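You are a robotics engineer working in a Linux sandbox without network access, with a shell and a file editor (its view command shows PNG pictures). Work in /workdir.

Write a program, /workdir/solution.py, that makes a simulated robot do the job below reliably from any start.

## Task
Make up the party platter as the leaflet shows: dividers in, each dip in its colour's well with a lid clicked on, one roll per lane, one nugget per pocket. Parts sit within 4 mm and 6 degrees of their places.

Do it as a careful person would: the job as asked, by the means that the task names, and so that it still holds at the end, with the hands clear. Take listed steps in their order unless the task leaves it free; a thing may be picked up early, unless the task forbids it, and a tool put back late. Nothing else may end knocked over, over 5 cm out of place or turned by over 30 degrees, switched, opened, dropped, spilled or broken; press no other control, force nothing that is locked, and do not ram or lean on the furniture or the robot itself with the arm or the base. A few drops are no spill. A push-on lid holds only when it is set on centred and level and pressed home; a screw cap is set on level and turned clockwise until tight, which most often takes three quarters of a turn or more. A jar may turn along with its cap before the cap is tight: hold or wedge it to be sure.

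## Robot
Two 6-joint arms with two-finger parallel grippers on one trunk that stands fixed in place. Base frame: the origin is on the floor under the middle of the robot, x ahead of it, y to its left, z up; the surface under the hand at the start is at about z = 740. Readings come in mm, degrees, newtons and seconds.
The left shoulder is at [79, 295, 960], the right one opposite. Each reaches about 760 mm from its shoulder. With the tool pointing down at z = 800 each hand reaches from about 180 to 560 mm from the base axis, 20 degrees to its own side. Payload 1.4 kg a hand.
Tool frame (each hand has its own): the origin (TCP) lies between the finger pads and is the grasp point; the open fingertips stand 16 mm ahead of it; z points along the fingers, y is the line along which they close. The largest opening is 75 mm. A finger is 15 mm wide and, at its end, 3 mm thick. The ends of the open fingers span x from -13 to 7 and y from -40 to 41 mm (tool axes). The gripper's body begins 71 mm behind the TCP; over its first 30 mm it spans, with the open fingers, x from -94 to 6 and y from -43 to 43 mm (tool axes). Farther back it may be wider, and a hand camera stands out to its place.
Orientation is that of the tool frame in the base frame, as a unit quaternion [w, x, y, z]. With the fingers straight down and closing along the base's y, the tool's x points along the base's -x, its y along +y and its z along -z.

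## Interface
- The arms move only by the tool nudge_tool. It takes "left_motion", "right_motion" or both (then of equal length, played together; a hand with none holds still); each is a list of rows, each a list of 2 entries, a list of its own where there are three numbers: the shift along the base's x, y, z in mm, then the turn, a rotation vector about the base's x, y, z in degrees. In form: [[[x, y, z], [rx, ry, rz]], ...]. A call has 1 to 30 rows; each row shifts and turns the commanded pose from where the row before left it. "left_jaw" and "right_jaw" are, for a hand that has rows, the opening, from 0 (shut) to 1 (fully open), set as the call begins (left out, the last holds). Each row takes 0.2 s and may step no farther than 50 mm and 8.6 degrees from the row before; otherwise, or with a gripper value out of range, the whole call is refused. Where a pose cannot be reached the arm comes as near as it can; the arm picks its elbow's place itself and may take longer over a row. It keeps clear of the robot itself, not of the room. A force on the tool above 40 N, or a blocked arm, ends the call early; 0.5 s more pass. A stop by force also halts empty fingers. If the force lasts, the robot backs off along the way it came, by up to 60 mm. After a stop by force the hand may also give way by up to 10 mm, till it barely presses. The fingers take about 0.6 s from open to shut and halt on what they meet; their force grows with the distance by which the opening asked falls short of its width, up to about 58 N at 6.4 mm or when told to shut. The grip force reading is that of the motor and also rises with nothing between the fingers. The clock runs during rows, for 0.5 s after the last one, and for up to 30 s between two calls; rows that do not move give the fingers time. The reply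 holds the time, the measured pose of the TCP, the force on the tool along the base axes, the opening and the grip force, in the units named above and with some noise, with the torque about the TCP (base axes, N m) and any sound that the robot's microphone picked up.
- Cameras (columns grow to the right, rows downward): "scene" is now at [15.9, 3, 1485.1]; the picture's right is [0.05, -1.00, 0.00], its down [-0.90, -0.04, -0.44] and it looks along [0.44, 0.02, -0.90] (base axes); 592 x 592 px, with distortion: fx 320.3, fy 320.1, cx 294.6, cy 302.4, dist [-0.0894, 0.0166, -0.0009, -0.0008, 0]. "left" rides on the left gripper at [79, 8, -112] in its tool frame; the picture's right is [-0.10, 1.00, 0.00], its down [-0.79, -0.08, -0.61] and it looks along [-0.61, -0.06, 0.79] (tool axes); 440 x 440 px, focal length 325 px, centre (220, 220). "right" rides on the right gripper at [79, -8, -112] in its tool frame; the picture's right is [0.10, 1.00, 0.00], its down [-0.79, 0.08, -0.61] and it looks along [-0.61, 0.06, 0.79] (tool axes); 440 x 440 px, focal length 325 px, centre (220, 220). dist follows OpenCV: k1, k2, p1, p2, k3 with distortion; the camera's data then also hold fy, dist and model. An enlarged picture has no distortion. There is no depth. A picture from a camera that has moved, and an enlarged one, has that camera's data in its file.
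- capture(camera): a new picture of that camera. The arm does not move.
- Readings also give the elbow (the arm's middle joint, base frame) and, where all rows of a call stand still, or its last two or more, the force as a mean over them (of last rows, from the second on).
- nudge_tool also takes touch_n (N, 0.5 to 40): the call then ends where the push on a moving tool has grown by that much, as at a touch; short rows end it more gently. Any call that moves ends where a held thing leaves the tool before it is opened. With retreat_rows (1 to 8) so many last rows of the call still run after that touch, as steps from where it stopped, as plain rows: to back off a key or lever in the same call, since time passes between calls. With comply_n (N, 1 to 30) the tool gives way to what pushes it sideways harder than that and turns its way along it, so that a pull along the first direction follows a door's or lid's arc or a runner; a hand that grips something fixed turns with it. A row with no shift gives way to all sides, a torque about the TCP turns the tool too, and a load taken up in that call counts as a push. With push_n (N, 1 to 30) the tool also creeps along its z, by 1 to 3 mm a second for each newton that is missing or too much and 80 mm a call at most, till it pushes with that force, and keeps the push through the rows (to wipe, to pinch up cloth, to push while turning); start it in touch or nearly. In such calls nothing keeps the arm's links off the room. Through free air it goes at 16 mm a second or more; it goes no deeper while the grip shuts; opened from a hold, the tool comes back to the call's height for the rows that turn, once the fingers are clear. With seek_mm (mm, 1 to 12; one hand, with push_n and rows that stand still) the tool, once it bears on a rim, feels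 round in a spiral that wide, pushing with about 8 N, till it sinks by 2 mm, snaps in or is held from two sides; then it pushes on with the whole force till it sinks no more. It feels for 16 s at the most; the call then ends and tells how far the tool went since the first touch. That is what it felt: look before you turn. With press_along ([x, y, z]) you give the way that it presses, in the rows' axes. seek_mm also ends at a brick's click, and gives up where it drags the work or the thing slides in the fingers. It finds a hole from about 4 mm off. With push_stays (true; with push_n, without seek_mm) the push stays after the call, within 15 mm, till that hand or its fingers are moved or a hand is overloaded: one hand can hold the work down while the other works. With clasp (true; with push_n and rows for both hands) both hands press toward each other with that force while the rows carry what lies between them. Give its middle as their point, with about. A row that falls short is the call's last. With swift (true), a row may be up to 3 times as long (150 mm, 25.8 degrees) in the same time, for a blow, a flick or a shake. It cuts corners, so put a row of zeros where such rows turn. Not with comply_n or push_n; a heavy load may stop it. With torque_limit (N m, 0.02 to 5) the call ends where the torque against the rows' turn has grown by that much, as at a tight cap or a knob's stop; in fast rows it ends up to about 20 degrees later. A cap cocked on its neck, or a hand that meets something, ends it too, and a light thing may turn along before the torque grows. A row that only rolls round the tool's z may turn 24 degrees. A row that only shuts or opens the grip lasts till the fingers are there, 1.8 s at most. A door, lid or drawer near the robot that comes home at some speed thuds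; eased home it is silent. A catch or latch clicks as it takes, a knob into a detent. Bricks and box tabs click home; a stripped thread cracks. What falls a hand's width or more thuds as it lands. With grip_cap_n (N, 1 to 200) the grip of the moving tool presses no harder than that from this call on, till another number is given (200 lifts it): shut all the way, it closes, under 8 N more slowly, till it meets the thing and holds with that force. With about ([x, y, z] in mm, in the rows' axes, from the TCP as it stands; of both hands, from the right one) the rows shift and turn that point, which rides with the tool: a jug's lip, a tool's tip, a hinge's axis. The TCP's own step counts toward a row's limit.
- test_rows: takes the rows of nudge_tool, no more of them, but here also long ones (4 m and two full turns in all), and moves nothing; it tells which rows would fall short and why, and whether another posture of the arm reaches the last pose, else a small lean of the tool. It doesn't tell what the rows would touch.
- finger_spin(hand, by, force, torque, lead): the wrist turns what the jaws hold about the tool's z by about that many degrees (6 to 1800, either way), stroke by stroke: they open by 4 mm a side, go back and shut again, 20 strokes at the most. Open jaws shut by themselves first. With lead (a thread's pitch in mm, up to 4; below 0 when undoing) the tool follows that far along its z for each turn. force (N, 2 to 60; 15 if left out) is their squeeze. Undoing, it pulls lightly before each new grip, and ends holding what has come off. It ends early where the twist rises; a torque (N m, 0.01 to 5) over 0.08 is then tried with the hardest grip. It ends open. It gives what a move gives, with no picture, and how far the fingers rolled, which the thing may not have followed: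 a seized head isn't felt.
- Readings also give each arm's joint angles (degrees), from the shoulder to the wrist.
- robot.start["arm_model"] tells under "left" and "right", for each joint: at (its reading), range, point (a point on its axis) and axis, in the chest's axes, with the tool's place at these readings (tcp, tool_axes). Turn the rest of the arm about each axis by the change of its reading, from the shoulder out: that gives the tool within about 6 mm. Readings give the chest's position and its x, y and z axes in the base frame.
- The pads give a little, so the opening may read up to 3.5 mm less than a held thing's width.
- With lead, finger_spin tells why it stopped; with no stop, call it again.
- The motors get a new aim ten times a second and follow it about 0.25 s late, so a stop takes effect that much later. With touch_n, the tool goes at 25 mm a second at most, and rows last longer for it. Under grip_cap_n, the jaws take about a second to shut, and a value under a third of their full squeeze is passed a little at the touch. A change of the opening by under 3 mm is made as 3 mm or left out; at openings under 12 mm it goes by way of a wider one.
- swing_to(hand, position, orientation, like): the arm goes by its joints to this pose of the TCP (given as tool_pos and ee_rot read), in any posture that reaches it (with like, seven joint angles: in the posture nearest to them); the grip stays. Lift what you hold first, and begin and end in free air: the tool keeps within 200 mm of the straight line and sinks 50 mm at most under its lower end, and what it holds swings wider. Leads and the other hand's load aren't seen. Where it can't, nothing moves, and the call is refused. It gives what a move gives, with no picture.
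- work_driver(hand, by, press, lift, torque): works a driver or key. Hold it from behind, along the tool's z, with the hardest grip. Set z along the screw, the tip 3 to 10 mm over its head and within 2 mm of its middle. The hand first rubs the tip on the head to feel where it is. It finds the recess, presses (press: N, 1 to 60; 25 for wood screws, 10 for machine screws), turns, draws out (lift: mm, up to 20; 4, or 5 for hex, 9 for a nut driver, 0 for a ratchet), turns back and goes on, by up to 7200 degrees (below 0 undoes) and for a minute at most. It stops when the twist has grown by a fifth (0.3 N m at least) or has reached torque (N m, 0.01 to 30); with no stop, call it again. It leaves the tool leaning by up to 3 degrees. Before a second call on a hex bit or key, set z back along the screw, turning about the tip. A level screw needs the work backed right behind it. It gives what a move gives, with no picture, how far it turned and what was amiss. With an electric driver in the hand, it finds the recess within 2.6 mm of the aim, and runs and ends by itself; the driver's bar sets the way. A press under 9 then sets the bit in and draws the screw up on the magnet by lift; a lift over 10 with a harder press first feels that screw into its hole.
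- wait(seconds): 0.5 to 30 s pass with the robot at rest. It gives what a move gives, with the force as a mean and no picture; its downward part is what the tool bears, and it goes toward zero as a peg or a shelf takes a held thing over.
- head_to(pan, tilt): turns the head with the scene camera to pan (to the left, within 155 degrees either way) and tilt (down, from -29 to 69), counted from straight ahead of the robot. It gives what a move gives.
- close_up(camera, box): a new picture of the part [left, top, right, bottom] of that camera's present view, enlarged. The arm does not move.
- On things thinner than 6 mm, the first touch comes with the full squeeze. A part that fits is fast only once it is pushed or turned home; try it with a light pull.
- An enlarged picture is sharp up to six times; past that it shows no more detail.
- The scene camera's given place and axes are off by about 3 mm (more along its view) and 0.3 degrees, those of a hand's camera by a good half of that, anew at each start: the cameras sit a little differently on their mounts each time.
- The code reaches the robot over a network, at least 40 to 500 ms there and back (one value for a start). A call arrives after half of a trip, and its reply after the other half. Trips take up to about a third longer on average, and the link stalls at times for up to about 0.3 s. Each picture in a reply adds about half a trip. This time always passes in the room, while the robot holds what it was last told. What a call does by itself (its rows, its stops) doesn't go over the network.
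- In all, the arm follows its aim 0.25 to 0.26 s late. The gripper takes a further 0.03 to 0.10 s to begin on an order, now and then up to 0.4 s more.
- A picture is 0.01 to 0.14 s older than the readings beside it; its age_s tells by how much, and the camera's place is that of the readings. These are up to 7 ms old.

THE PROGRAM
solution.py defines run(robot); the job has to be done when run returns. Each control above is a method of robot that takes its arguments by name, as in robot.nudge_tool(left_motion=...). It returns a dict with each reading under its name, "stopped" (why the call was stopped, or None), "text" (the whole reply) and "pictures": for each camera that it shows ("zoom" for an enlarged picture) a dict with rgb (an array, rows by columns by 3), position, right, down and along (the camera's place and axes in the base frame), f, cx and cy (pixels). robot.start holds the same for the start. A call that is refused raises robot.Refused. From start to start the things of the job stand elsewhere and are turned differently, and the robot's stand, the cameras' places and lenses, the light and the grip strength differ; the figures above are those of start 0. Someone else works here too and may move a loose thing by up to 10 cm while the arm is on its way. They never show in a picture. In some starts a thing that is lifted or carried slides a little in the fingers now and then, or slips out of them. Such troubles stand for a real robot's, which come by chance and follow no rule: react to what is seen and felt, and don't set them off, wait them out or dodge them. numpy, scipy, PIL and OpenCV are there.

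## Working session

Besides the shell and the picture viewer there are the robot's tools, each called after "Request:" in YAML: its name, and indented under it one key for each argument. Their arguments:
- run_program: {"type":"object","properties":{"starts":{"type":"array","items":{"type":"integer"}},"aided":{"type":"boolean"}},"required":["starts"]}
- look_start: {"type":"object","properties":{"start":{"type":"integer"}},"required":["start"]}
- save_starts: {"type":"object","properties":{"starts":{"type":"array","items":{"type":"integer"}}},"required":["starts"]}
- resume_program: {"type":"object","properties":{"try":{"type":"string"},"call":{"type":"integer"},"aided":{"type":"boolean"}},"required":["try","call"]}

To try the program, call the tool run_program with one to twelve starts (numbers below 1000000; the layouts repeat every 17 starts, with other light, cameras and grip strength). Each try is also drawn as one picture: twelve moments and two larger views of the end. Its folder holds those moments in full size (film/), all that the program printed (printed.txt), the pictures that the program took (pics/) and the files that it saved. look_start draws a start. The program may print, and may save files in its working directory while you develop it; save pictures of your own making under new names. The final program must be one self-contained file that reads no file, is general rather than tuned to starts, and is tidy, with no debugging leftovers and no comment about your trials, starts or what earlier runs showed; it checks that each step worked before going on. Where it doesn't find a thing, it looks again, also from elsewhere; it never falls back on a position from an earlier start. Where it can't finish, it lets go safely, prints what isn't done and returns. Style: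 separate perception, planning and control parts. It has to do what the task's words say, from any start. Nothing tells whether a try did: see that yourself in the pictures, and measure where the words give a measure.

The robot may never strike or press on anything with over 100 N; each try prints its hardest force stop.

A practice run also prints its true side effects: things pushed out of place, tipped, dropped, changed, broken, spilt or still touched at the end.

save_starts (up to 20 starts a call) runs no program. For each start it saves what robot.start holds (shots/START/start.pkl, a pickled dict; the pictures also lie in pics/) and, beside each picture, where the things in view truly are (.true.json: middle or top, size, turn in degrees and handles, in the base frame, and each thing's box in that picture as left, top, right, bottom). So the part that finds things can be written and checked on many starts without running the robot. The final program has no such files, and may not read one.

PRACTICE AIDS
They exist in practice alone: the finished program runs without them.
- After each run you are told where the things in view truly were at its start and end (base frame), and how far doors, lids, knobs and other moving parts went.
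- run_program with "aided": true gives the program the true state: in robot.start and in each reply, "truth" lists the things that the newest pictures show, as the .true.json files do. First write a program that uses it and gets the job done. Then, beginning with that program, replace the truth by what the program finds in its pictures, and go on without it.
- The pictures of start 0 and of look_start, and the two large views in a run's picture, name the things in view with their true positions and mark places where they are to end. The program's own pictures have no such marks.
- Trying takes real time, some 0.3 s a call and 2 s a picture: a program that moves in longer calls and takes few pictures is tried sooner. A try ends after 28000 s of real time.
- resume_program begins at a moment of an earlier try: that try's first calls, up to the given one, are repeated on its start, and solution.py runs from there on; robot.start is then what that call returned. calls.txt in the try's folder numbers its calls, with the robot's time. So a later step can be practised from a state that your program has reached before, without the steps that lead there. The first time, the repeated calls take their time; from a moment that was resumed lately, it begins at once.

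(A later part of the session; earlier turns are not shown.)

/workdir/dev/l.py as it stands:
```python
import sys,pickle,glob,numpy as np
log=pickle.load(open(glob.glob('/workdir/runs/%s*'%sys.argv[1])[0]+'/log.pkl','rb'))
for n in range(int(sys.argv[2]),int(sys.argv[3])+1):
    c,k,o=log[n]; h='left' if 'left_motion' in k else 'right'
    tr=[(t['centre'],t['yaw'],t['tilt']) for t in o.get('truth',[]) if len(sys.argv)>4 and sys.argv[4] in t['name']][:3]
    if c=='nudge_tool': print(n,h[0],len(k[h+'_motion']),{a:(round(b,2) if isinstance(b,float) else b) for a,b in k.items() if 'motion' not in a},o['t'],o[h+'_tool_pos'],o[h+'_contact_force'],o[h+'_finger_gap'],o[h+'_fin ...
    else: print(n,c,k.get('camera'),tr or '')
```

```bash
cd /workdir; grep -h "SETBACK\|gone" runs/025_start{0,1,2,5,6,9,b}/out.txt runs/02[34]*/out.txt | cut -c1-130 | grep -v "divider does not go"; python3 dev/l.py 025_start1 128 133 | cut -c1-260
```

```text
  gone #644 [('roll', array([ 233.1,  403.7,  758.4]))]
  gone #664 [('roll', array([ 237.2,  399.1,  758.5]))]
#132 SETBACK the right arm was stopped: stopped in row 9 (right hand): the held thing left the tool; the commanded pose is now the
  gone #644 [('nugget', array([ 695.9,  241.4,  750.9]))]
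  gone #664 [('nugget', array([ 689.2,  248.6,  750.9]))]
  gone #683 [('nugget', array([ 663.9,  251.3,  750.9]))]
#696 SETBACK the left arm was stopped: stopped in row 4 (left hand): the held thing left the tool; the commanded pose is now the m
  gone #702 [('nugget', array([ 676.3,  244.6,  750.9]))]
#667 SETBACK the left arm was stopped: stopped in row 4 (left hand): the held thing left the tool; the commanded pose is now the m
#698 SETBACK the fingers missed the nugget (51, 51)
#720 SETBACK the fingers missed the nugget (44, 44)
#806 SETBACK the left arm was stopped: stopped in row 7 (left hand): the held thing left the tool; the commanded pose is now the m
#613 SETBACK the fingers missed the dip (46, 49)
  gone #618 [('dip', array([ 517.7, -247.7,  764.3]))]
#993 SETBACK the nugget is not where it was put (0, 0)
#1131 SETBACK the nugget is not where it was put (0, 0)
  gone #1213 [('nugget', array([ 704.5,  246.4,  750.9]))]
#390 SETBACK the dip is not where it was (8, 64)
  gone #394 [('dip', array([ 342.8, -247.5,  764.4]))]
#680 SETBACK the fingers missed the nugget (61, 68)
#705 SETBACK the fingers missed the nugget (42, 48)
#265 SETBACK the dip does not go in (36, 60)
#325 SETBACK the dip does not go in (36, 60)
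#390 SETBACK the dip does not go in (36, 60)
#452 SETBACK the dip does not go in (36, 60)
#516 SETBACK the dip does not go in (36, 60)
#579 SETBACK the dip does not go in (36, 60)
#647 SETBACK the dip does not go in (36, 60)
#692 SETBACK the dip is not where it was put (0, 0)
#780 SETBACK the lid does not go in (120, 120)
#817 SETBACK the lid is not where it was (9, 120)
  gone #821 [('lid', array([ 414.1, -408.9,  752.3]))]
#1397 SETBACK the nugget is not where it was (7, 10)
#1405 SETBACK the nugget is not where it was (7, 8)
#1413 SETBACK the nugget is not where it was (11, 13)
#1421 SETBACK the nugget is not where it was (7, 9)
#1429 SETBACK the nugget is not where it was (7, 9)
128 r 3 {} 286.3 [477.8, -245.2, 787.2] [-0.9, 0.6, 0.7] 65.8 0.1   
129 r 4 {} 287.8 [478.3, -245.3, 785.9] [0.1, 0.5, 0.5] 65.8 0.1   
130 r 3 {} 289.1 [476.9, -245.2, 784.6] [0.5, 0.0, 0.7] 65.8 0.1   
131 r 9 {'grip_cap_n': 10, 'right_jaw': 0.0} 292.6 [476.4, -245.1, 782.6] [0.2, -0.1, 0.1] 49.6 9.8   
132 r 12 {} 295.9 [477.9, -245.9, 826.7] [1.7, 0.8, 0.4] 25.5 0.0  stopped in row 9 (right hand): the held thing left the tool; the comma 
133 r 10 {} 298.6 [477.9, -245.8, 826.9] [-0.4, 0.2, 0.8] 0.0 20.2   
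```

```bash
cd /workdir; for r in 0 1 2 5 6 9 b; do echo "== $r"; awk '/MOVE/{p=($0!~/divider/)} p' runs/025_start$r/out.txt | grep -v "^  seen\|^  shut\|^  push\|^  held\|^  down.*] $\|look\|tips up\|survey\|^platter\|^END\|^real" | sed 's/ERR.*//; s/ t[0-9]* MOVE//' | cut -c1-120 | awk '/^#.*->/{printf "\n%s",$0; next} /^  put/{printf " => %s %s", $(NF-1), $NF; next} {printf "\n%s",$0}' | awk '/->/ && !/\*/ && /=>/ { if ($(NF-1)+0<2.8 && $NF+0<4) next } {print}' | head -22; done
```

```text
== 0

#334 r dip(429,-240)->(349,-15) c0.0 y0 t0 l0 a0 g51/66/60 => 1.5 5.0]
#551 l roll(445,88)->(447,90) c3.5 y180 t0 l0 a0 g28/33/33
#577 l roll(444,89)->(447,90) c3.8 y180 t0 l0 a0 g28/33/33
  sight #579 left False (18, 31) [ 0.0  0.0  0.0]
#627 l roll(177,403)->(237,403)* c5.3 y180 t0 l-46 a0 g0/0/0
  gone #644 [('roll', array([ 233.1,  403.7,  758.4]))]
#646 l roll(181,401)->(241,398)* c4.0 y180 t0 l-46 a0 g0/0/0
  gone #664 [('roll', array([ 237.2,  399.1,  758.5]))]
#690 l roll(327,88)->(329,90) c4.2 y180 t0 l0 a15 g28/33/33
#722 l nugget(487,227)->(349,-151) c2.9 y0 t-20 l0 a0 g35/51/45 => 4.0 1.1]
#750 r nugget(347,-148)->(349,-151) c1.0 y180 t0 l0 a0 g35/51/45 => 1.3 4.0]
#776 l nugget(312,219)->(271,-151) c1.9 y0 t0 l0 a0 g35/51/45 => 2.8 1.0]
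#802 r nugget(350,-152)->(349,-151) c1.7 y180 t0 l0 a0 g35/45/45
#833 r nugget(352,-150)->(349,-151) c1.7 y180 t0 l0 a0 g35/45/45
#863 l nugget(623,237)->(271,-93) c8.2 y90 t36 l0 a0 g48/64/58 => 4.9 1.6]
== 1

#119 r dip(477,-246)->(330,-14) c0.0 y0 t0 l0 a0 g51/66/60
#132 SETBACK the right arm was stopped: stopped in row 9 (right hand): the held thing left the tool; the commanded pose 
#349 l roll(399,375)->(388,92) c1.0 y180 t0 l0 a0 g28/43/33 => 3.2 4.3]
#373 l roll(388,88)->(388,92) c4.4 y180 t10 l6 a17 g28/37/33
#401 l roll(591,434)->(309,91) c3.3 y0 t30 l0 a-5 g28/43/33 => 2.9 0.9]
#426 l roll(385,95)->(388,91) c5.0 y180 t0 l0 a0 g28/33/33
#504 l nugget(399,243)->(331,-150) c2.5 y0 t-10 l0 a0 g35/51/45 => 3.1 1.6]
#529 r nugget(327,-151)->(330,-151) c1.7 y180 t0 l0 a0 g35/45/45
#557 r nugget(327,-150)->(330,-150) c1.7 y180 t0 l0 a0 g35/45/45
#583 l nugget(459,252)->(408,-91) c3.0 y0 t20 l0 a0 g35/51/45 => 0.8 4.2]
#612 r nugget(408,-91)->(408,-92) c1.7 y0 t0 l0 a0 g35/45/45
#616 r nugget(484,-153)->(486,-149) c4.2 y0 t10 l0 a0 g35/41/45
#618 r nugget(408,-91)->(408,-92) c1.7 y0 t0 l0 a0 g35/45/45
#620 l nugget(749,225)->(692,242)* c3.2 y15 t15 l-56 a0 g0/0/0
  gone #644 [('nugget', array([ 695.9,  241.4,  750.9]))]
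#644 l nugget(741,228)->(685,249)* c1.6 y-165 t0 l56 a0 g0/0/0
  gone #664 [('nugget', array([ 689.2,  248.6,  750.9]))]
#664 l nugget(717,235)->(659,252)* c0.9 y-165 t0 l51 a0 g0/0/0
  gone #683 [('nugget', array([ 663.9,  251.3,  750.9]))]
#683 l nugget(678,243)->(330,-92) c8.8 y-60 t42 l0 a0 g50/65/55
#696 SETBACK the left arm was stopped: stopped in row 4 (left hand): the held thing left the tool; the commanded pose is
== 2

#395 l roll(434,466)->(330,138) c1.1 y180 t0 l0 a0 g28/43/33 => 3.5 4.3]
#420 l roll(330,135)->(330,138) c3.2 y180 t0 l6 a0 g28/37/37
#447 l roll(201,402)->(251,138) c4.3 y0 t0 l6 a-15 g28/43/33
#450 l roll(199,399)->(350,375)* c5.5 y0 t0 l12 a-15 g28/43/37 => -2.0 -0.2]
#606 l nugget(201,269)->(349,-44) c6.2 y45 t-10 l0 a0 g42/57/47
#608 l nugget(198,271)->(349,-44) c6.8 y60 t-20 l7 a0 g46/62/52 => 3.0 1.1]
#633 r nugget(348,-47)->(349,-44) c2.0 y180 t0 l0 a0 g35/45/41
#669 l roll(445,139)->(448,138) c3.5 y180 t0 l0 a0 g28/33/33
  sight #671 left False (19, 23) [ 0.0  0.0  0.0]
#675 l roll(445,139)->(448,138) c3.5 y180 t0 l0 a0 g28/33/33
  sight #677 left False (16, 18) [ 0.0  0.0  0.0]
== 5

#269 r lid(200,-292)->(262,47) c1.1 y-30 t-15 l0 a0 g56/72/62
  reply #293 {'heard': 'snap'} => 1.3 0.5]
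#411 l roll(353,437)->(358,154) c1.1 y180 t0 l0 a0 g28/43/33 => 3.2 2.4]
#435 l roll(359,152)->(358,154) c3.2 y180 t0 l6 a0 g28/37/37
#462 l roll(526,479)->(279,153) c1.9 y180 t0 l6 a0 g28/43/37
  sight #478 left False (26, 29) [ 0.0  0.0  0.0] => 1.8 3.7]
#514 l roll(278,152)->(279,152) c3.8 y180 t0 l0 a0 g28/33/33
#650 l nugget(561,336)->(536,390)* c9.4 y-135 t15 l-51 a0 g0/0/0
#653 l nugget(562,335)->(263,-30) c10.2 y-90 t0 l-14 a0 g47/63/53
#667 SETBACK the left arm was stopped: stopped in row 4 (left hand): the held thing left the tool; the commanded pose is
#680 l nugget(566,334)->(539,387)* c10.0 y-135 t15 l-51 a0 g0/0/0
#682 l nugget(568,331)->(264,-31) c11.8 y-90 t0 l-14 a0 g47/53/53
#698 SETBACK the fingers missed the nugget (51, 51)
#703 l nugget(567,333)->(541,388)* c11.1 y-135 t15 l-56 a0 g0/0/0
#705 l nugget(577,328)->(325,275)* c14.9 y-90 t-10 l-14 a0 g47/57/57
#720 SETBACK the fingers missed the nugget (44, 44)
#725 l nugget(576,331)->(264,-31) c11.8 y-90 t0 l-14 a0 g47/53/53
#730 l nugget(580,328)->(375,275)* c15.5 y135 t52 l0 a0 g48/57/57 => 3.2 -0.2]
== 6

#268 r dip(410,-203)->(346,45) c0.0 y120 t0 l0 a0 g50/66/60 => 1.3 4.0]
#318 r lid(322,-297)->(424,41) c0.5 y-60 t-10 l0 a0 g56/72/66
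  down #336 6 miss [ 0.1  1.1  8.0  0.4  0.1 -0.0] JAM => 1.7 0.2]
#401 r lid(188,-313)->(268,49) c3.1 y15 t-15 l0 a0 g56/72/66
  reply #423 {'heard': 'snap'} => 1.7 1.0]
#544 l roll(300,422)->(371,150) c1.1 y180 t0 l0 a0 g28/43/33 => 1.2 4.1]
#568 l roll(371,148)->(371,149) c3.2 y180 t0 l6 a0 g28/37/37
#570 l roll(449,147)->(449,145) c3.8 y180 t0 l0 a0 g28/33/33
#624 l roll(184,419)->(252,155) c5.7 y0 t0 l6 a30 g28/43/33 => 4.6 2.3]
#649 l roll(331,154)->(331,151) c3.5 y180 t0 l0 a0 g28/33/33
#652 l roll(255,158)->(252,155) c3.5 y180 t0 l0 a0 g28/33/33
#654 l roll(331,152)->(331,151) c3.5 y180 t0 l0 a0 g28/33/33
#656 l roll(255,157)->(252,155) c3.5 y180 t0 l0 a0 g28/33/33
#789 l nugget(185,331)->(342,-33) c7.9 y60 t-20 l0 a0 g47/62/56
#806 SETBACK the left arm was stopped: stopped in row 7 (left hand): the held thing left the tool; the commanded pose is
#840 l nugget(630,258)->(325,275)* c9.2 y-165 t-30 l-7 a0 g36/52/46 => 0.8 -0.0]
== 9

#600 r dip(518,-247)->(400,-15) c0.1 y-90 t0 l0 a0 g51/66/60
#613 SETBACK the fingers missed the dip (46, 49)
  gone #618 [('dip', array([ 517.7, -247.7,  764.3]))]
#667 r lid(334,-347)->(478,-15) c0.8 y-75 t-10 l0 a0 g56/72/62
  down #688 6 miss [ 0.0  1.5  8.8  0.4  0.1 -0.0] JAM => 2.1 1.8]
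#814 l roll(534,356)->(459,90) c1.0 y180 t0 l0 a0 g28/43/33 => 3.0 2.8]
#840 l roll(460,87)->(459,90) c3.4 y180 t10 l6 a2 g28/37/37
#842 l roll(479,354)->(419,90) c1.0 y180 t0 l0 a0 g28/43/33 => 3.5 2.6]
#866 l roll(418,87)->(419,90) c1.7 y180 t0 l0 a0 g28/37/37 => 0.9 4.2]
#890 l roll(419,89)->(419,90) c1.7 y180 t0 l0 a0 g28/37/37
#965 r nugget(361,219)->(477,-150) c5.2 y0 t42 l0 a0 g35/51/45
  sight #980 right False (20, 20) [ 0.0  0.0  0.0]
  sight #993 right False (18, 18) [ 0.0  0.0  0.0]
#993 SETBACK the nugget is not where it was put (0, 0)
#1104 l nugget(564,242)->(477,-93) c5.3 y180 t36 l0 a0 g35/45/41
  sight #1120 left False (25, 27) [ 0.0  0.0  0.0]
  sight #1131 left False (27, 28) [ 0.0  0.0  0.0]
#1131 SETBACK the nugget is not where it was put (0, 0)
#1188 l nugget(764,244)->(704,244)* c6.0 y135 t30 l56 a0 g0/0/0
#1192 l nugget(760,249)->(700,245)* c10.6 y135 t45 l56 a0 g0/0/0
  gone #1213 [('nugget', array([ 704.5,  246.4,  750.9]))]
== b

#388 r dip(342,-247)->(307,-8) c0.0 y0 t0 l0 a0 g51/66/60
#390 SETBACK the dip is not where it was (8, 64)
  gone #394 [('dip', array([ 342.8, -247.5,  764.4]))]
#709 l nugget(524,242)->(387,-144) c3.8 y0 t30 l0 a0 g35/51/45 => 3.3 0.6]
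#734 r nugget(390,-144)->(386,-144) c1.7 y0 t0 l0 a0 g35/45/45 => 3.1 3.3]
#811 l nugget(412,246)->(464,-84) c3.7 y0 t30 l0 a0 g35/51/41 => 1.7 6.5]
#891 l nugget(701,306)->(325,250)* c6.7 y0 t42 l0 a0 g35/51/45 => -4.7 -0.1]
#948 l roll(479,98)->(482,99) c3.5 y180 t0 l0 a0 g28/33/33
  sight #950 left False (18, 21) [ 0.0  0.0  0.0]
#954 l roll(479,98)->(482,99) c3.8 y180 t0 l0 a0 g28/33/33
```

```bash
cd /workdir; wc -l src/*; cat src/85_handling* src/90_job*
```

```text
   137 src/10_geometry.py
   116 src/20_robot.py
   115 src/30_parts.py
   259 src/40_views.py
   159 src/50_platter.py
   179 src/55_sight.py
    30 src/57_furniture.py
   220 src/60_table.py
    44 src/65_cameras.py
   152 src/70_room.py
   232 src/75_moves.py
   130 src/80_arm.py
   290 src/85_handling.py
   195 src/90_job.py
  2258 total
# ======================================================================================
# Control: taking, putting and pressing
# ======================================================================================

PARKED = np.array([-38.0, -8, 97, 72, 90, 0])


@dataclass
class Load:
    """A part in a hand."""
    move: Move
    taken: np.ndarray          # the part in the tool's frame, as it was gripped
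    held: np.ndarray           # the same, as last seen
    origin: np.ndarray         # where it was taken from
    gap: float
    goal: np.ndarray           # in the frame of the platter, if it lies on that
    attempts: int = 0


class Hands:
    """Carries out single moves, one arm at a time, and checks each against the cameras and the readings."""
    SETTLE = 6                 # rows that it takes a hand to stand quite still

    def __init__(self, arms, table, cameras):
        self.arms, self.table, self.cameras = arms, table, cameras
        self.load = None

    def other(self, arm):
        return next(other for other in self.arms.values() if other is not arm)

    # ---- through free air

    def outline(self, arm, gap):
        """Points of a hand and of what it holds, in the tool's frame."""
        points = hand_points(gap, gap)
        if self.load and self.load.move.hand == arm.hand:
            half = self.load.move.part.kind.half
            points = np.vstack([points, apply(self.load.held, surface(-half, half, 20))])
        return points

    def rise(self, arm):
        """Lifts a hand clear of the table; an arm that is nearly straight also draws it in."""
        for _ in range(4):
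            tool = arm.pose
            lowest = apply(tool, self.outline(arm, arm.gap))[:, 2].min()
            if lowest > CARRY_HEIGHT - 12:
                return
            inward = unit((shoulder(arm.hand) - tool[:3, 3]) * [1, 1, 0])
            lines = [arm.line_to(shifted(hovering(tool, lowest), inward * pull)) for pull in (0, 15, 40)]
            arm.follow(next((line for line in lines if line[:, 2].min() > min(JOINT_LOW[2], arm.joints[2] - 1)), lines[-1]), 7)
        raise Setback(f"the {arm.hand} hand does not come free")

    def go(self, arm, q, gap=None):
        if np.isnan(q).any():
            raise Setback(f"the {arm.hand} arm does not reach")
        self.rise(arm)
        room = Room(self.table, without=self.load.move.part if self.load else None)
        widest = max(arm.gap, gap or 0)
        for stops in ([q], [PARKED * [0.3, 1, 1, 1, 1, 1], q]):
            legs = [route(arm.model, room, start, end, self.outline(arm, widest), widest)
                    for start, end in zip([arm.joints, *stops], stops)]
            if all(leg is not None for leg in legs):
                return arm.follow(np.vstack(legs), 25 if self.load else 35, gap, self.SETTLE)
        raise Setback(f"the {arm.hand} arm finds no free way")

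    def park(self, arm):
        if abs(arm.joints - PARKED).max() > 4:
            self.go(arm, PARKED)

    def travel(self, arm, tool, gap=None):
        self.park(self.other(arm))
        self.go(arm, arm.model.joints(tool), gap)

    def look_at(self, arm, target, yaw, tilt=0.0, distance=280.0):
        """A view of a point from the hand's camera, if the arm finds a pose for it."""
        tool = lookout(arm.model, Room(self.table), target, yaw, tilt, distance)
        if tool is not None:
            self.travel(arm, tool, FULL_GAP)
            return self.cameras.capture(arm.hand)

    def watch(self, arm, target):
        """Puts a hand where it sees a point from its own side and leaves room for the other hand there."""
        room, side = Room(self.table), SIDE[arm.hand]
        room.fence(target[1] - side * 100, side)
        tool = lookout(arm.model, room, target + UP * 30, 90 * side, 10, 380)
        self.go(arm, PARKED if tool is None else arm.model.joints(tool), 0)

    # ---- the fingers

    def clear_tips(self, arm, narrowest, widest):
        """Lifts a hand a little if its fingertips would scrape the ground between two openings."""
        tips = np.vstack([finger_points(gap, gap + 2) for gap in np.arange(narrowest, widest + 1, 2)])
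        for _ in range(2):
            points = apply(arm.pose, tips)
            lack = 0.8 + (self.table.ground(points) - points[:, 2]).max()
            if lack > 0:
                arm.glide(shifted(arm.pose, UP * min(lack + 0.7, 3)), 3)

    def let_go(self, arm, gap):
        """Opens the fingers; where something holds them back, it eases off and tries a little higher."""
        self.clear_tips(arm, arm.gap, gap)
        arm.set_gap(gap)
        if arm.gap < gap - 3:
            arm.set_gap(arm.gap - 1)
            arm.glide(shifted(arm.pose, UP * 4), 3)
            arm.set_gap(gap)
        self.load = None

    # ---- taking

    def approach(self, move):
        """Brings the hand over a part and looks at it and its neighbours; tells whether it lies as thought."""
        arm, part, before = self.arms[move.hand], move.part, move.part.pose
        above = hovering(part.pose @ move.grip, part.corners[:, 2].min())
        self.travel(arm, above, move.pick_gap)
        view = self.cameras.capture(arm.hand)
        if view.clear(view.project(part.corners)).mean() < 0.4:
            view = self.look_at(arm, part.centre, 0, -30) or view
            self.travel(arm, above, move.pick_gap)
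        if self.table.on_platter(part.pose):
            self.table.sight(view)
        fit = self.table.locate(part, [view], 9)
        if not convincing(part.kind, fit, 0.2):
            raise Setback(f"the {part.kind.name} is not where it was")
        part.pose = fit.pose
        self.check_neighbours(part, view)
        return norm(difference(part.pose, before)[3:]) < 25

    def check_neighbours(self, part, view):
        doubtful = self.table.review([view], self.table.around(part, 110))
        if doubtful and self.table.review([self.cameras.close_up(part.centre + block([130, 130, 0]))], doubtful):
            raise Setback(f"something near the {part.kind.name} has been moved")

    def take(self, move):
        arm, part, kind = self.arms[move.hand], move.part, move.part.kind
        tool, tips = part.pose @ move.grip, [[0, 0, FINGER_TIP]]
        above = hovering(tool, part.corners[:, 2].min())
        if abs(arm.gap - move.pick_gap) > 2:
            arm.set_gap(move.pick_gap)
        entry = part.corners[:, 2].max() - apply(tool, tips)[0, 2]
        if not arm.come_down(tool, way_out(tool), entry, tips, min((move.pick_gap - move.width) / 2 - 1, 2)):
            raise Setback(f"the fingers do not get down beside the {kind.name}")
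        leaning = abs(tool[2, 1]) > 0.3      # then the lower finger leaves the ground as it shuts
        self.clear_tips(arm, move.width - kind.give, move.width if leaning else move.pick_gap)
        try:
            arm.shut(kind.grip_force)
            if not max(move.width - kind.give - 8, 1.2) < arm.gap < move.width + 3:
                raise Setback(f"the fingers missed the {kind.name}")
        except Setback:
            arm.set_gap(move.pick_gap)
            raise
        planned = inverse(move.grip)
        held = changed(planned, difference(inverse(arm.pose) @ part.pose, planned) * [1, 0, 1, 0, 1, 0])
        goal = inverse(self.table.platter) @ move.goal if self.table.on_platter(move.goal) else None
        self.load = Load(move, held, held, arm.pose @ held, arm.gap, goal)
        arm.back_off(shifted(arm.pose, (above - tool)[:3, 3]))

    def rake(self, move):
        """Draws a part along the table with the backs of the shut fingers."""
        arm, part = self.arms[move.hand], move.part
        tool, pull = part.pose @ move.grip, (move.goal - part.pose)[:3, 3] * [1, 1, 0]
        if not arm.come_down(tool, way_out(tool), 15, [[0, 0, FINGER_TIP]], 1.5):
            raise Setback(f"the fingers do not get down behind the {part.kind.name}")
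        arm.glide(shifted(tool, pull), 4)
        part.pose = shifted(part.pose, pull - 4 * unit(pull))
        arm.back_off(hovering(arm.pose, part.corners[:, 2].min()))

    def weigh_up_load(self, views):
        """Measures how the load lies in the hand; tells whether it is still there."""
        load, part, arm = self.load, self.load.move.part, self.arms[self.load.move.hand]
        tool = views[0].pose @ inverse(arm.model.mount)
        part.pose, kind = tool @ load.held, part.kind
        axes = np.kron(np.eye(2), tool[:3, :3])
        shape = squashed(kind, load.held[1, :3], load.move.width - arm.gap - PAD_GIVE) if kind.give else kind
        masks, doubt = [(view, self.table.hiding(view, part)) for view in views], axes @ IN_HAND[kind] @ axes.T
        fit = fit_part(shape, masks, tool @ load.taken, doubt, part.pose, 7)
        slid = fit_part(shape, masks, fit.pose, 4 * doubt, reach=10)
        if slid.matched > 1.2 * fit.matched and convincing(kind, slid, 0.3):
            fit, load.taken = slid, inverse(tool) @ slid.pose
        if convincing(kind, fit, 0.3):
            part.pose = fit.pose
        load.held = inverse(arm.pose) @ part.pose
        return arm.gap > max(load.gap - 12, 1.2)

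    def check_load(self):
        """Forgets a load that is no longer in the hand."""
        if self.load:
            arm = self.arms[self.load.move.hand]
            arm.call([arm.STILL] * 10)
            if not self.weigh_up_load([self.cameras.capture(arm.hand)]):
                self.table.forget([self.load.move.part])
                self.load = None

    # ---- putting

    def further_views(self, arm, kind):
        """A hand sees too little of a divider: the other hand and the scene camera add to it."""
        return [self.cameras.capture(self.other(arm).hand), self.cameras.platter()] if kind is DIVIDER else []

    def look_before_putting(self, on_platter):
        part, arm = self.load.move.part, self.arms[self.load.move.hand]
        part.pose = arm.pose @ self.load.held
        own, seen = self.cameras.capture(arm.hand), []
        if on_platter:
            seen = self.table.sight_all([own, *self.further_views(arm, part.kind)])
            if not seen and not self.table.sight(self.cameras.platter()):
                raise Setback("the platter is not where it was")
        if not self.weigh_up_load([own] + [view for view in seen if view is not own]):
            raise Setback(f"the {part.kind.name} slipped out")

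    def lower(self, goal):
        """Brings the load down to a pose; tells whether it got there."""
        kind, arm = self.load.move.part.kind, self.arms[self.load.move.hand]
        tool = goal @ inverse(self.load.held)
        ends = apply(self.load.held, [(x * kind.half[0] * (not kind.round), 0, 0) for x in (-1, 1)])
        arm.come_down(tool, way_out(tool), kind.entry, ends, 0.9 if kind is DIVIDER else 1.3)
        if kind is DIVIDER and arm.JAMMED < arm.above(tool) < RING_TOP - FLOOR + 3:
            arm.feel_in()
        self.table.calibration.loosen_platter(0.25, 0.06)
        return arm.above(tool) < arm.JAMMED + 3 * kind.food

    def put(self, goal):
        """Sets the load down at a pose and draws the hand back."""
        load, part, arm = self.load, self.load.move.part, self.arms[self.load.move.hand]
        relative, on_platter = inverse(self.table.platter) @ goal, self.table.on_platter(goal)
        tool = goal @ inverse(load.held)
        lift = (hovering(tool, goal[2, 3] - part.kind.half[2]) - tool)[:3, 3]
        if part.kind is DIVIDER and on_platter:
            self.watch(self.other(arm), goal[:3, 3])
        else:
            self.park(self.other(arm))
        self.go(arm, arm.model.joints(shifted(tool, lift)))
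        least_sure = unit(tool[:3, 0] * [1, 1, 0]) * (not part.kind.food)
        for aside in (0, 1.5, -1.5, 0, 3, -3):
            self.look_before_putting(on_platter)
            goal = self.table.platter @ relative if on_platter else goal
            if self.lower(shifted(goal, aside * least_sure)):
                break
            arm.back_off(shifted(goal @ inverse(load.held), lift), self.SETTLE)
        else:
            raise Setback(f"the {part.kind.name} does not go in")
        part.pose = arm.pose @ load.held
        self.let_go(arm, max(load.move.release_gap, arm.gap + 6))
        arm.back_off(shifted(arm.pose, lift), self.SETTLE)

    def check_put(self, move):
        """Sees where a part has come to rest."""
        arm, part, table = self.arms[move.hand], move.part, self.table
        views = [self.cameras.capture(arm.hand)]
        if table.on_platter(part.pose):
            views = table.sight_all(views + self.further_views(arm, part.kind))
        fit = table.locate(part, views, likely=table.resting(CUP, part.pose)[0] if part.kind is CUP else None)
        if not convincing(part.kind, fit, 0.2):
            raise Setback(f"the {part.kind.name} is not where it was put")
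        part.pose = fit.pose
        self.check_neighbours(part, views[0])

    def press(self, lid, hand, tool):
        """Presses a lid home with shut fingertips; tells whether it clicked."""
        arm, above = self.arms[hand], hovering(tool, lid.centre[2])
        self.travel(arm, above, 0)
        arm.heard = ""
        arm.come_down(shifted(tool, UP), UP, 2, [[0, 0, FINGER_TIP]], 2)
        for force in (12, 22, 30):
            if not arm.heard:
                arm.push_down(force)
        arm.back_off(above)
        self.table.calibration.loosen_platter(0.25, 0.06)
        return "snap" in arm.heard or "click" in arm.heard

    def leave(self):
        """Sets down whatever is still held, back where it came from, and takes both hands away."""
        if self.load:
            with suppress(Setback):
                self.put(self.load.origin)
        if self.load:
            with suppress(Setback):
                self.set_down_here()
        for arm in self.arms.values():
            with suppress(Setback):
                self.park(arm)

    def set_down_here(self):
        arm = self.arms[self.load.move.hand]
        foot = apply(arm.pose, self.outline(arm, arm.gap))[:, 2].min()
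        with suppress(Setback):
            arm.come_down(shifted(arm.pose, UP * (TABLE - foot)), UP, foot - TABLE, [[0, 0, 0]], np.inf)
        self.let_go(arm, self.load.move.pick_gap)


# ======================================================================================
# The job
# ======================================================================================

class Job:
    ALLOWED = 4.0, 6.0         # mm and degrees off a place
    TRIES_PER_PLACE = 6

    def __init__(self, robot):
        self.calibration = Calibration()
        self.table = Table(self.calibration)
        self.arms = {hand: Arm(robot, hand, self.calibration) for hand in SIDE}
        self.cameras = Cameras(robot, self.arms, self.table)
        self.hands = Hands(self.arms, self.table, self.cameras)
        self.setbacks = 0

    # ---- looking

    def find_platter(self):
        """Gives a close view of the platter, after searching the whole table for it if need be."""
        view = self.cameras.platter()
        if self.table.sight(view):
            return view
        old = self.table.platter
        self.calibration.loosen_platter(10, 3, search_platter(self.cameras.overview()))
        self.table.carry_along(old)
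        view = self.cameras.platter()
        if not self.table.sight(view):
            raise Setback("the platter is not to be seen")
        return view

    def survey(self):
        """Brings the knowledge of the table up to date, from the scene camera."""
        table = self.table
        for arm in self.arms.values():
            self.hands.park(arm)
        held = self.hands.load and self.hands.load.move.part
        if held:
            held.pose = self.arms[self.hands.load.move.hand].pose @ self.hands.load.held
        views = [self.find_platter(), *self.cameras.sides()]
        table.forget(table.review(views, [part for part in table.parts if part is not held]))
        for kind in table.missing():
            table.search(kind, views)
        return views

    def search_closely(self, views):
        """Looks for missing parts with the hands' cameras, first where the scene camera sees least."""
        table = self.table
        spots = [(x, board[1, 3] + y) for x in (195, 640, 420) for y in (70, -70) for board in table.boards]
        for x, y in spots + [(x, table.platter[1, 3]) for x in (195, 400)]:
            left = y > table.platter[1, 3]
            if any(kind.food == left for kind in table.missing()) or table.missing() and x == 420:
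                arm = self.arms["left" if left else "right"]
                view = self.hands.look_at(arm, np.array([x, y, TABLE + 15]), 0, -30 if x < 300 else 0)
                views += [view] * bool(view)
                for kind in table.missing():
                    table.search(kind, views[-1:])
        for kind in table.missing():
            table.search(kind, views, leniency=0.3)

    def calibrate(self, arm):
        """Learns an arm's errors from views of the platter; they count only if it stayed in place."""
        for _ in range(3):
            before = copy.deepcopy(vars(self.calibration))
            centre = self.table.platter[:3, 3] + UP * 10
            bearing = np.arctan2(*(centre - shoulder(arm.hand))[1::-1]) / DEG
            views = (self.hands.look_at(arm, centre, bearing + yaw * SIDE[arm.hand], tilt, distance)
                     for yaw, tilt, distance in ((0, 0, 300), (55, 10, 250), (-50, 0, 300), (-10, -20, 300)))
            sights = sum(bool(view) and self.table.sight(view) for view in views)
            self.hands.park(arm)
            if self.table.sight(self.cameras.platter()) and sights >= 3:
                return
            vars(self.calibration).update(before)
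            self.survey()
        raise Setback(f"the {arm.hand} camera does not find the platter")

    def get_ready(self):
        table = self.table
        for arm in self.arms.values():
            arm.follow(np.linspace(arm.joints, PARKED, 12)[1:], 35, FULL_GAP)
        overview = self.cameras.overview()
        self.calibration.loosen_platter(10, 3, search_platter(overview))
        table.read_ring_colours(self.find_platter())
        table.boards, table.leaflet = search_furniture(overview, table.platter)
        for arm in self.arms.values():
            self.calibrate(arm)
        table.boards, table.leaflet = search_furniture(self.cameras.overview(), table.platter)
        table.boards = [refine_outline(view, BOARD_TOP, board) for view, board in zip(self.cameras.sides(), table.boards)]
        self.search_closely(self.survey())
        table.clips = [table.resting(DIVIDER, divider.pose)[0] for divider in table.parts_of(DIVIDER)]

    # ---- doing

    def in_place(self, place, limits):
        part = self.table.occupant(place)
        limits = np.maximum(limits, place.kind.near_enough)
        return bool(part) and self.table.suits(part, place) and all(self.table.miss(part, place) < limits)

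    def seated(self, place):
        return self.in_place(place, 0 if place.tries < 3 else self.ALLOWED)

    def done(self, place):
        return place.clicked if place.kind is LID else self.seated(place)

    def open_places(self, kind):
        places = self.table.places_of(kind)
        if kind is LID:
            places = [place for place, well in zip(places, self.table.places_of(CUP)) if self.in_place(well, self.ALLOWED)]
        return [place for place in places if not self.done(place) and place.tries < self.TRIES_PER_PLACE]

    def advance(self, places):
        """Does one thing toward filling some places; tells whether there was any."""
        place, planner = places[0], Planner(self.table, self.setbacks)
        if place.kind is LID and self.seated(place):
            place.tries += 1
            lid = self.table.occupant(place)
            place.clicked = self.hands.press(lid, *planner.press(lid))
            return True
        move = planner.next_move([place for place in places if not self.seated(place)])
        if move and self.hands.approach(move) and Planner(self.table).still_possible(move):
            self.carry_out(move)
        return bool(move)

    def carry_out(self, move):
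        if not move.width:
            self.hands.rake(move)
            self.search_closely(self.survey())
        elif move.place and self.seated(move.place):
            move.place.tries += 1
        else:
            self.hands.take(move)
            if move.place:
                move.place.tries += 1
            self.hands.put(move.goal)
            self.hands.check_put(move)

    def recover(self, setback):
        print("Trying anew:", setback)
        self.setbacks += 1
        self.hands.check_load()
        views = self.survey()
        if self.hands.load:
            self.unload(self.hands.load)
        else:
            self.search_closely(views)

    def unload(self, load):
        """Takes a load on to its place if it can still get there, or else back."""
        move = load.move
        goal = move.goal if load.goal is None else self.table.platter @ load.goal
        load.attempts += 1
        if load.attempts < 3 and Planner(self.table).still_reachable(move, goal):
            self.hands.put(goal)
        else:
            self.hands.put(load.origin)
        self.hands.check_put(move)

    def do_step(self, kind):
        self.setbacks, setback = 0, None
        for _ in range(5 * kind.count + 6):
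            try:
                if setback:
                    self.recover(setback)
                places, setback = self.open_places(kind), None
                if not places or not self.advance(places):
                    return
            except Setback as error:
                setback = error

    def work(self):
        self.get_ready()
        for _ in range(3):
            for kind, _ in LEAFLET_STEPS:
                self.do_step(kind)
            self.search_closely(self.survey())
            if not any(self.open_places(kind) for kind, _ in LEAFLET_STEPS):
                break

    def report(self):
        undone = [place for place in self.table.places
                  if not (self.done(place) or place.kind is not LID and self.in_place(place, self.ALLOWED))]
        for place in undone:
            print(f"Not done: {place.kind.name} {self.table.places_of(place.kind).index(place) + 1}")
        if not undone:
            print("The platter is made up.")


def run(robot):
    job = Job(robot)
    try:
        job.work()
    except Setback as setback:
        print("Giving up:", setback)
    job.hands.leave()
    job.report()
```

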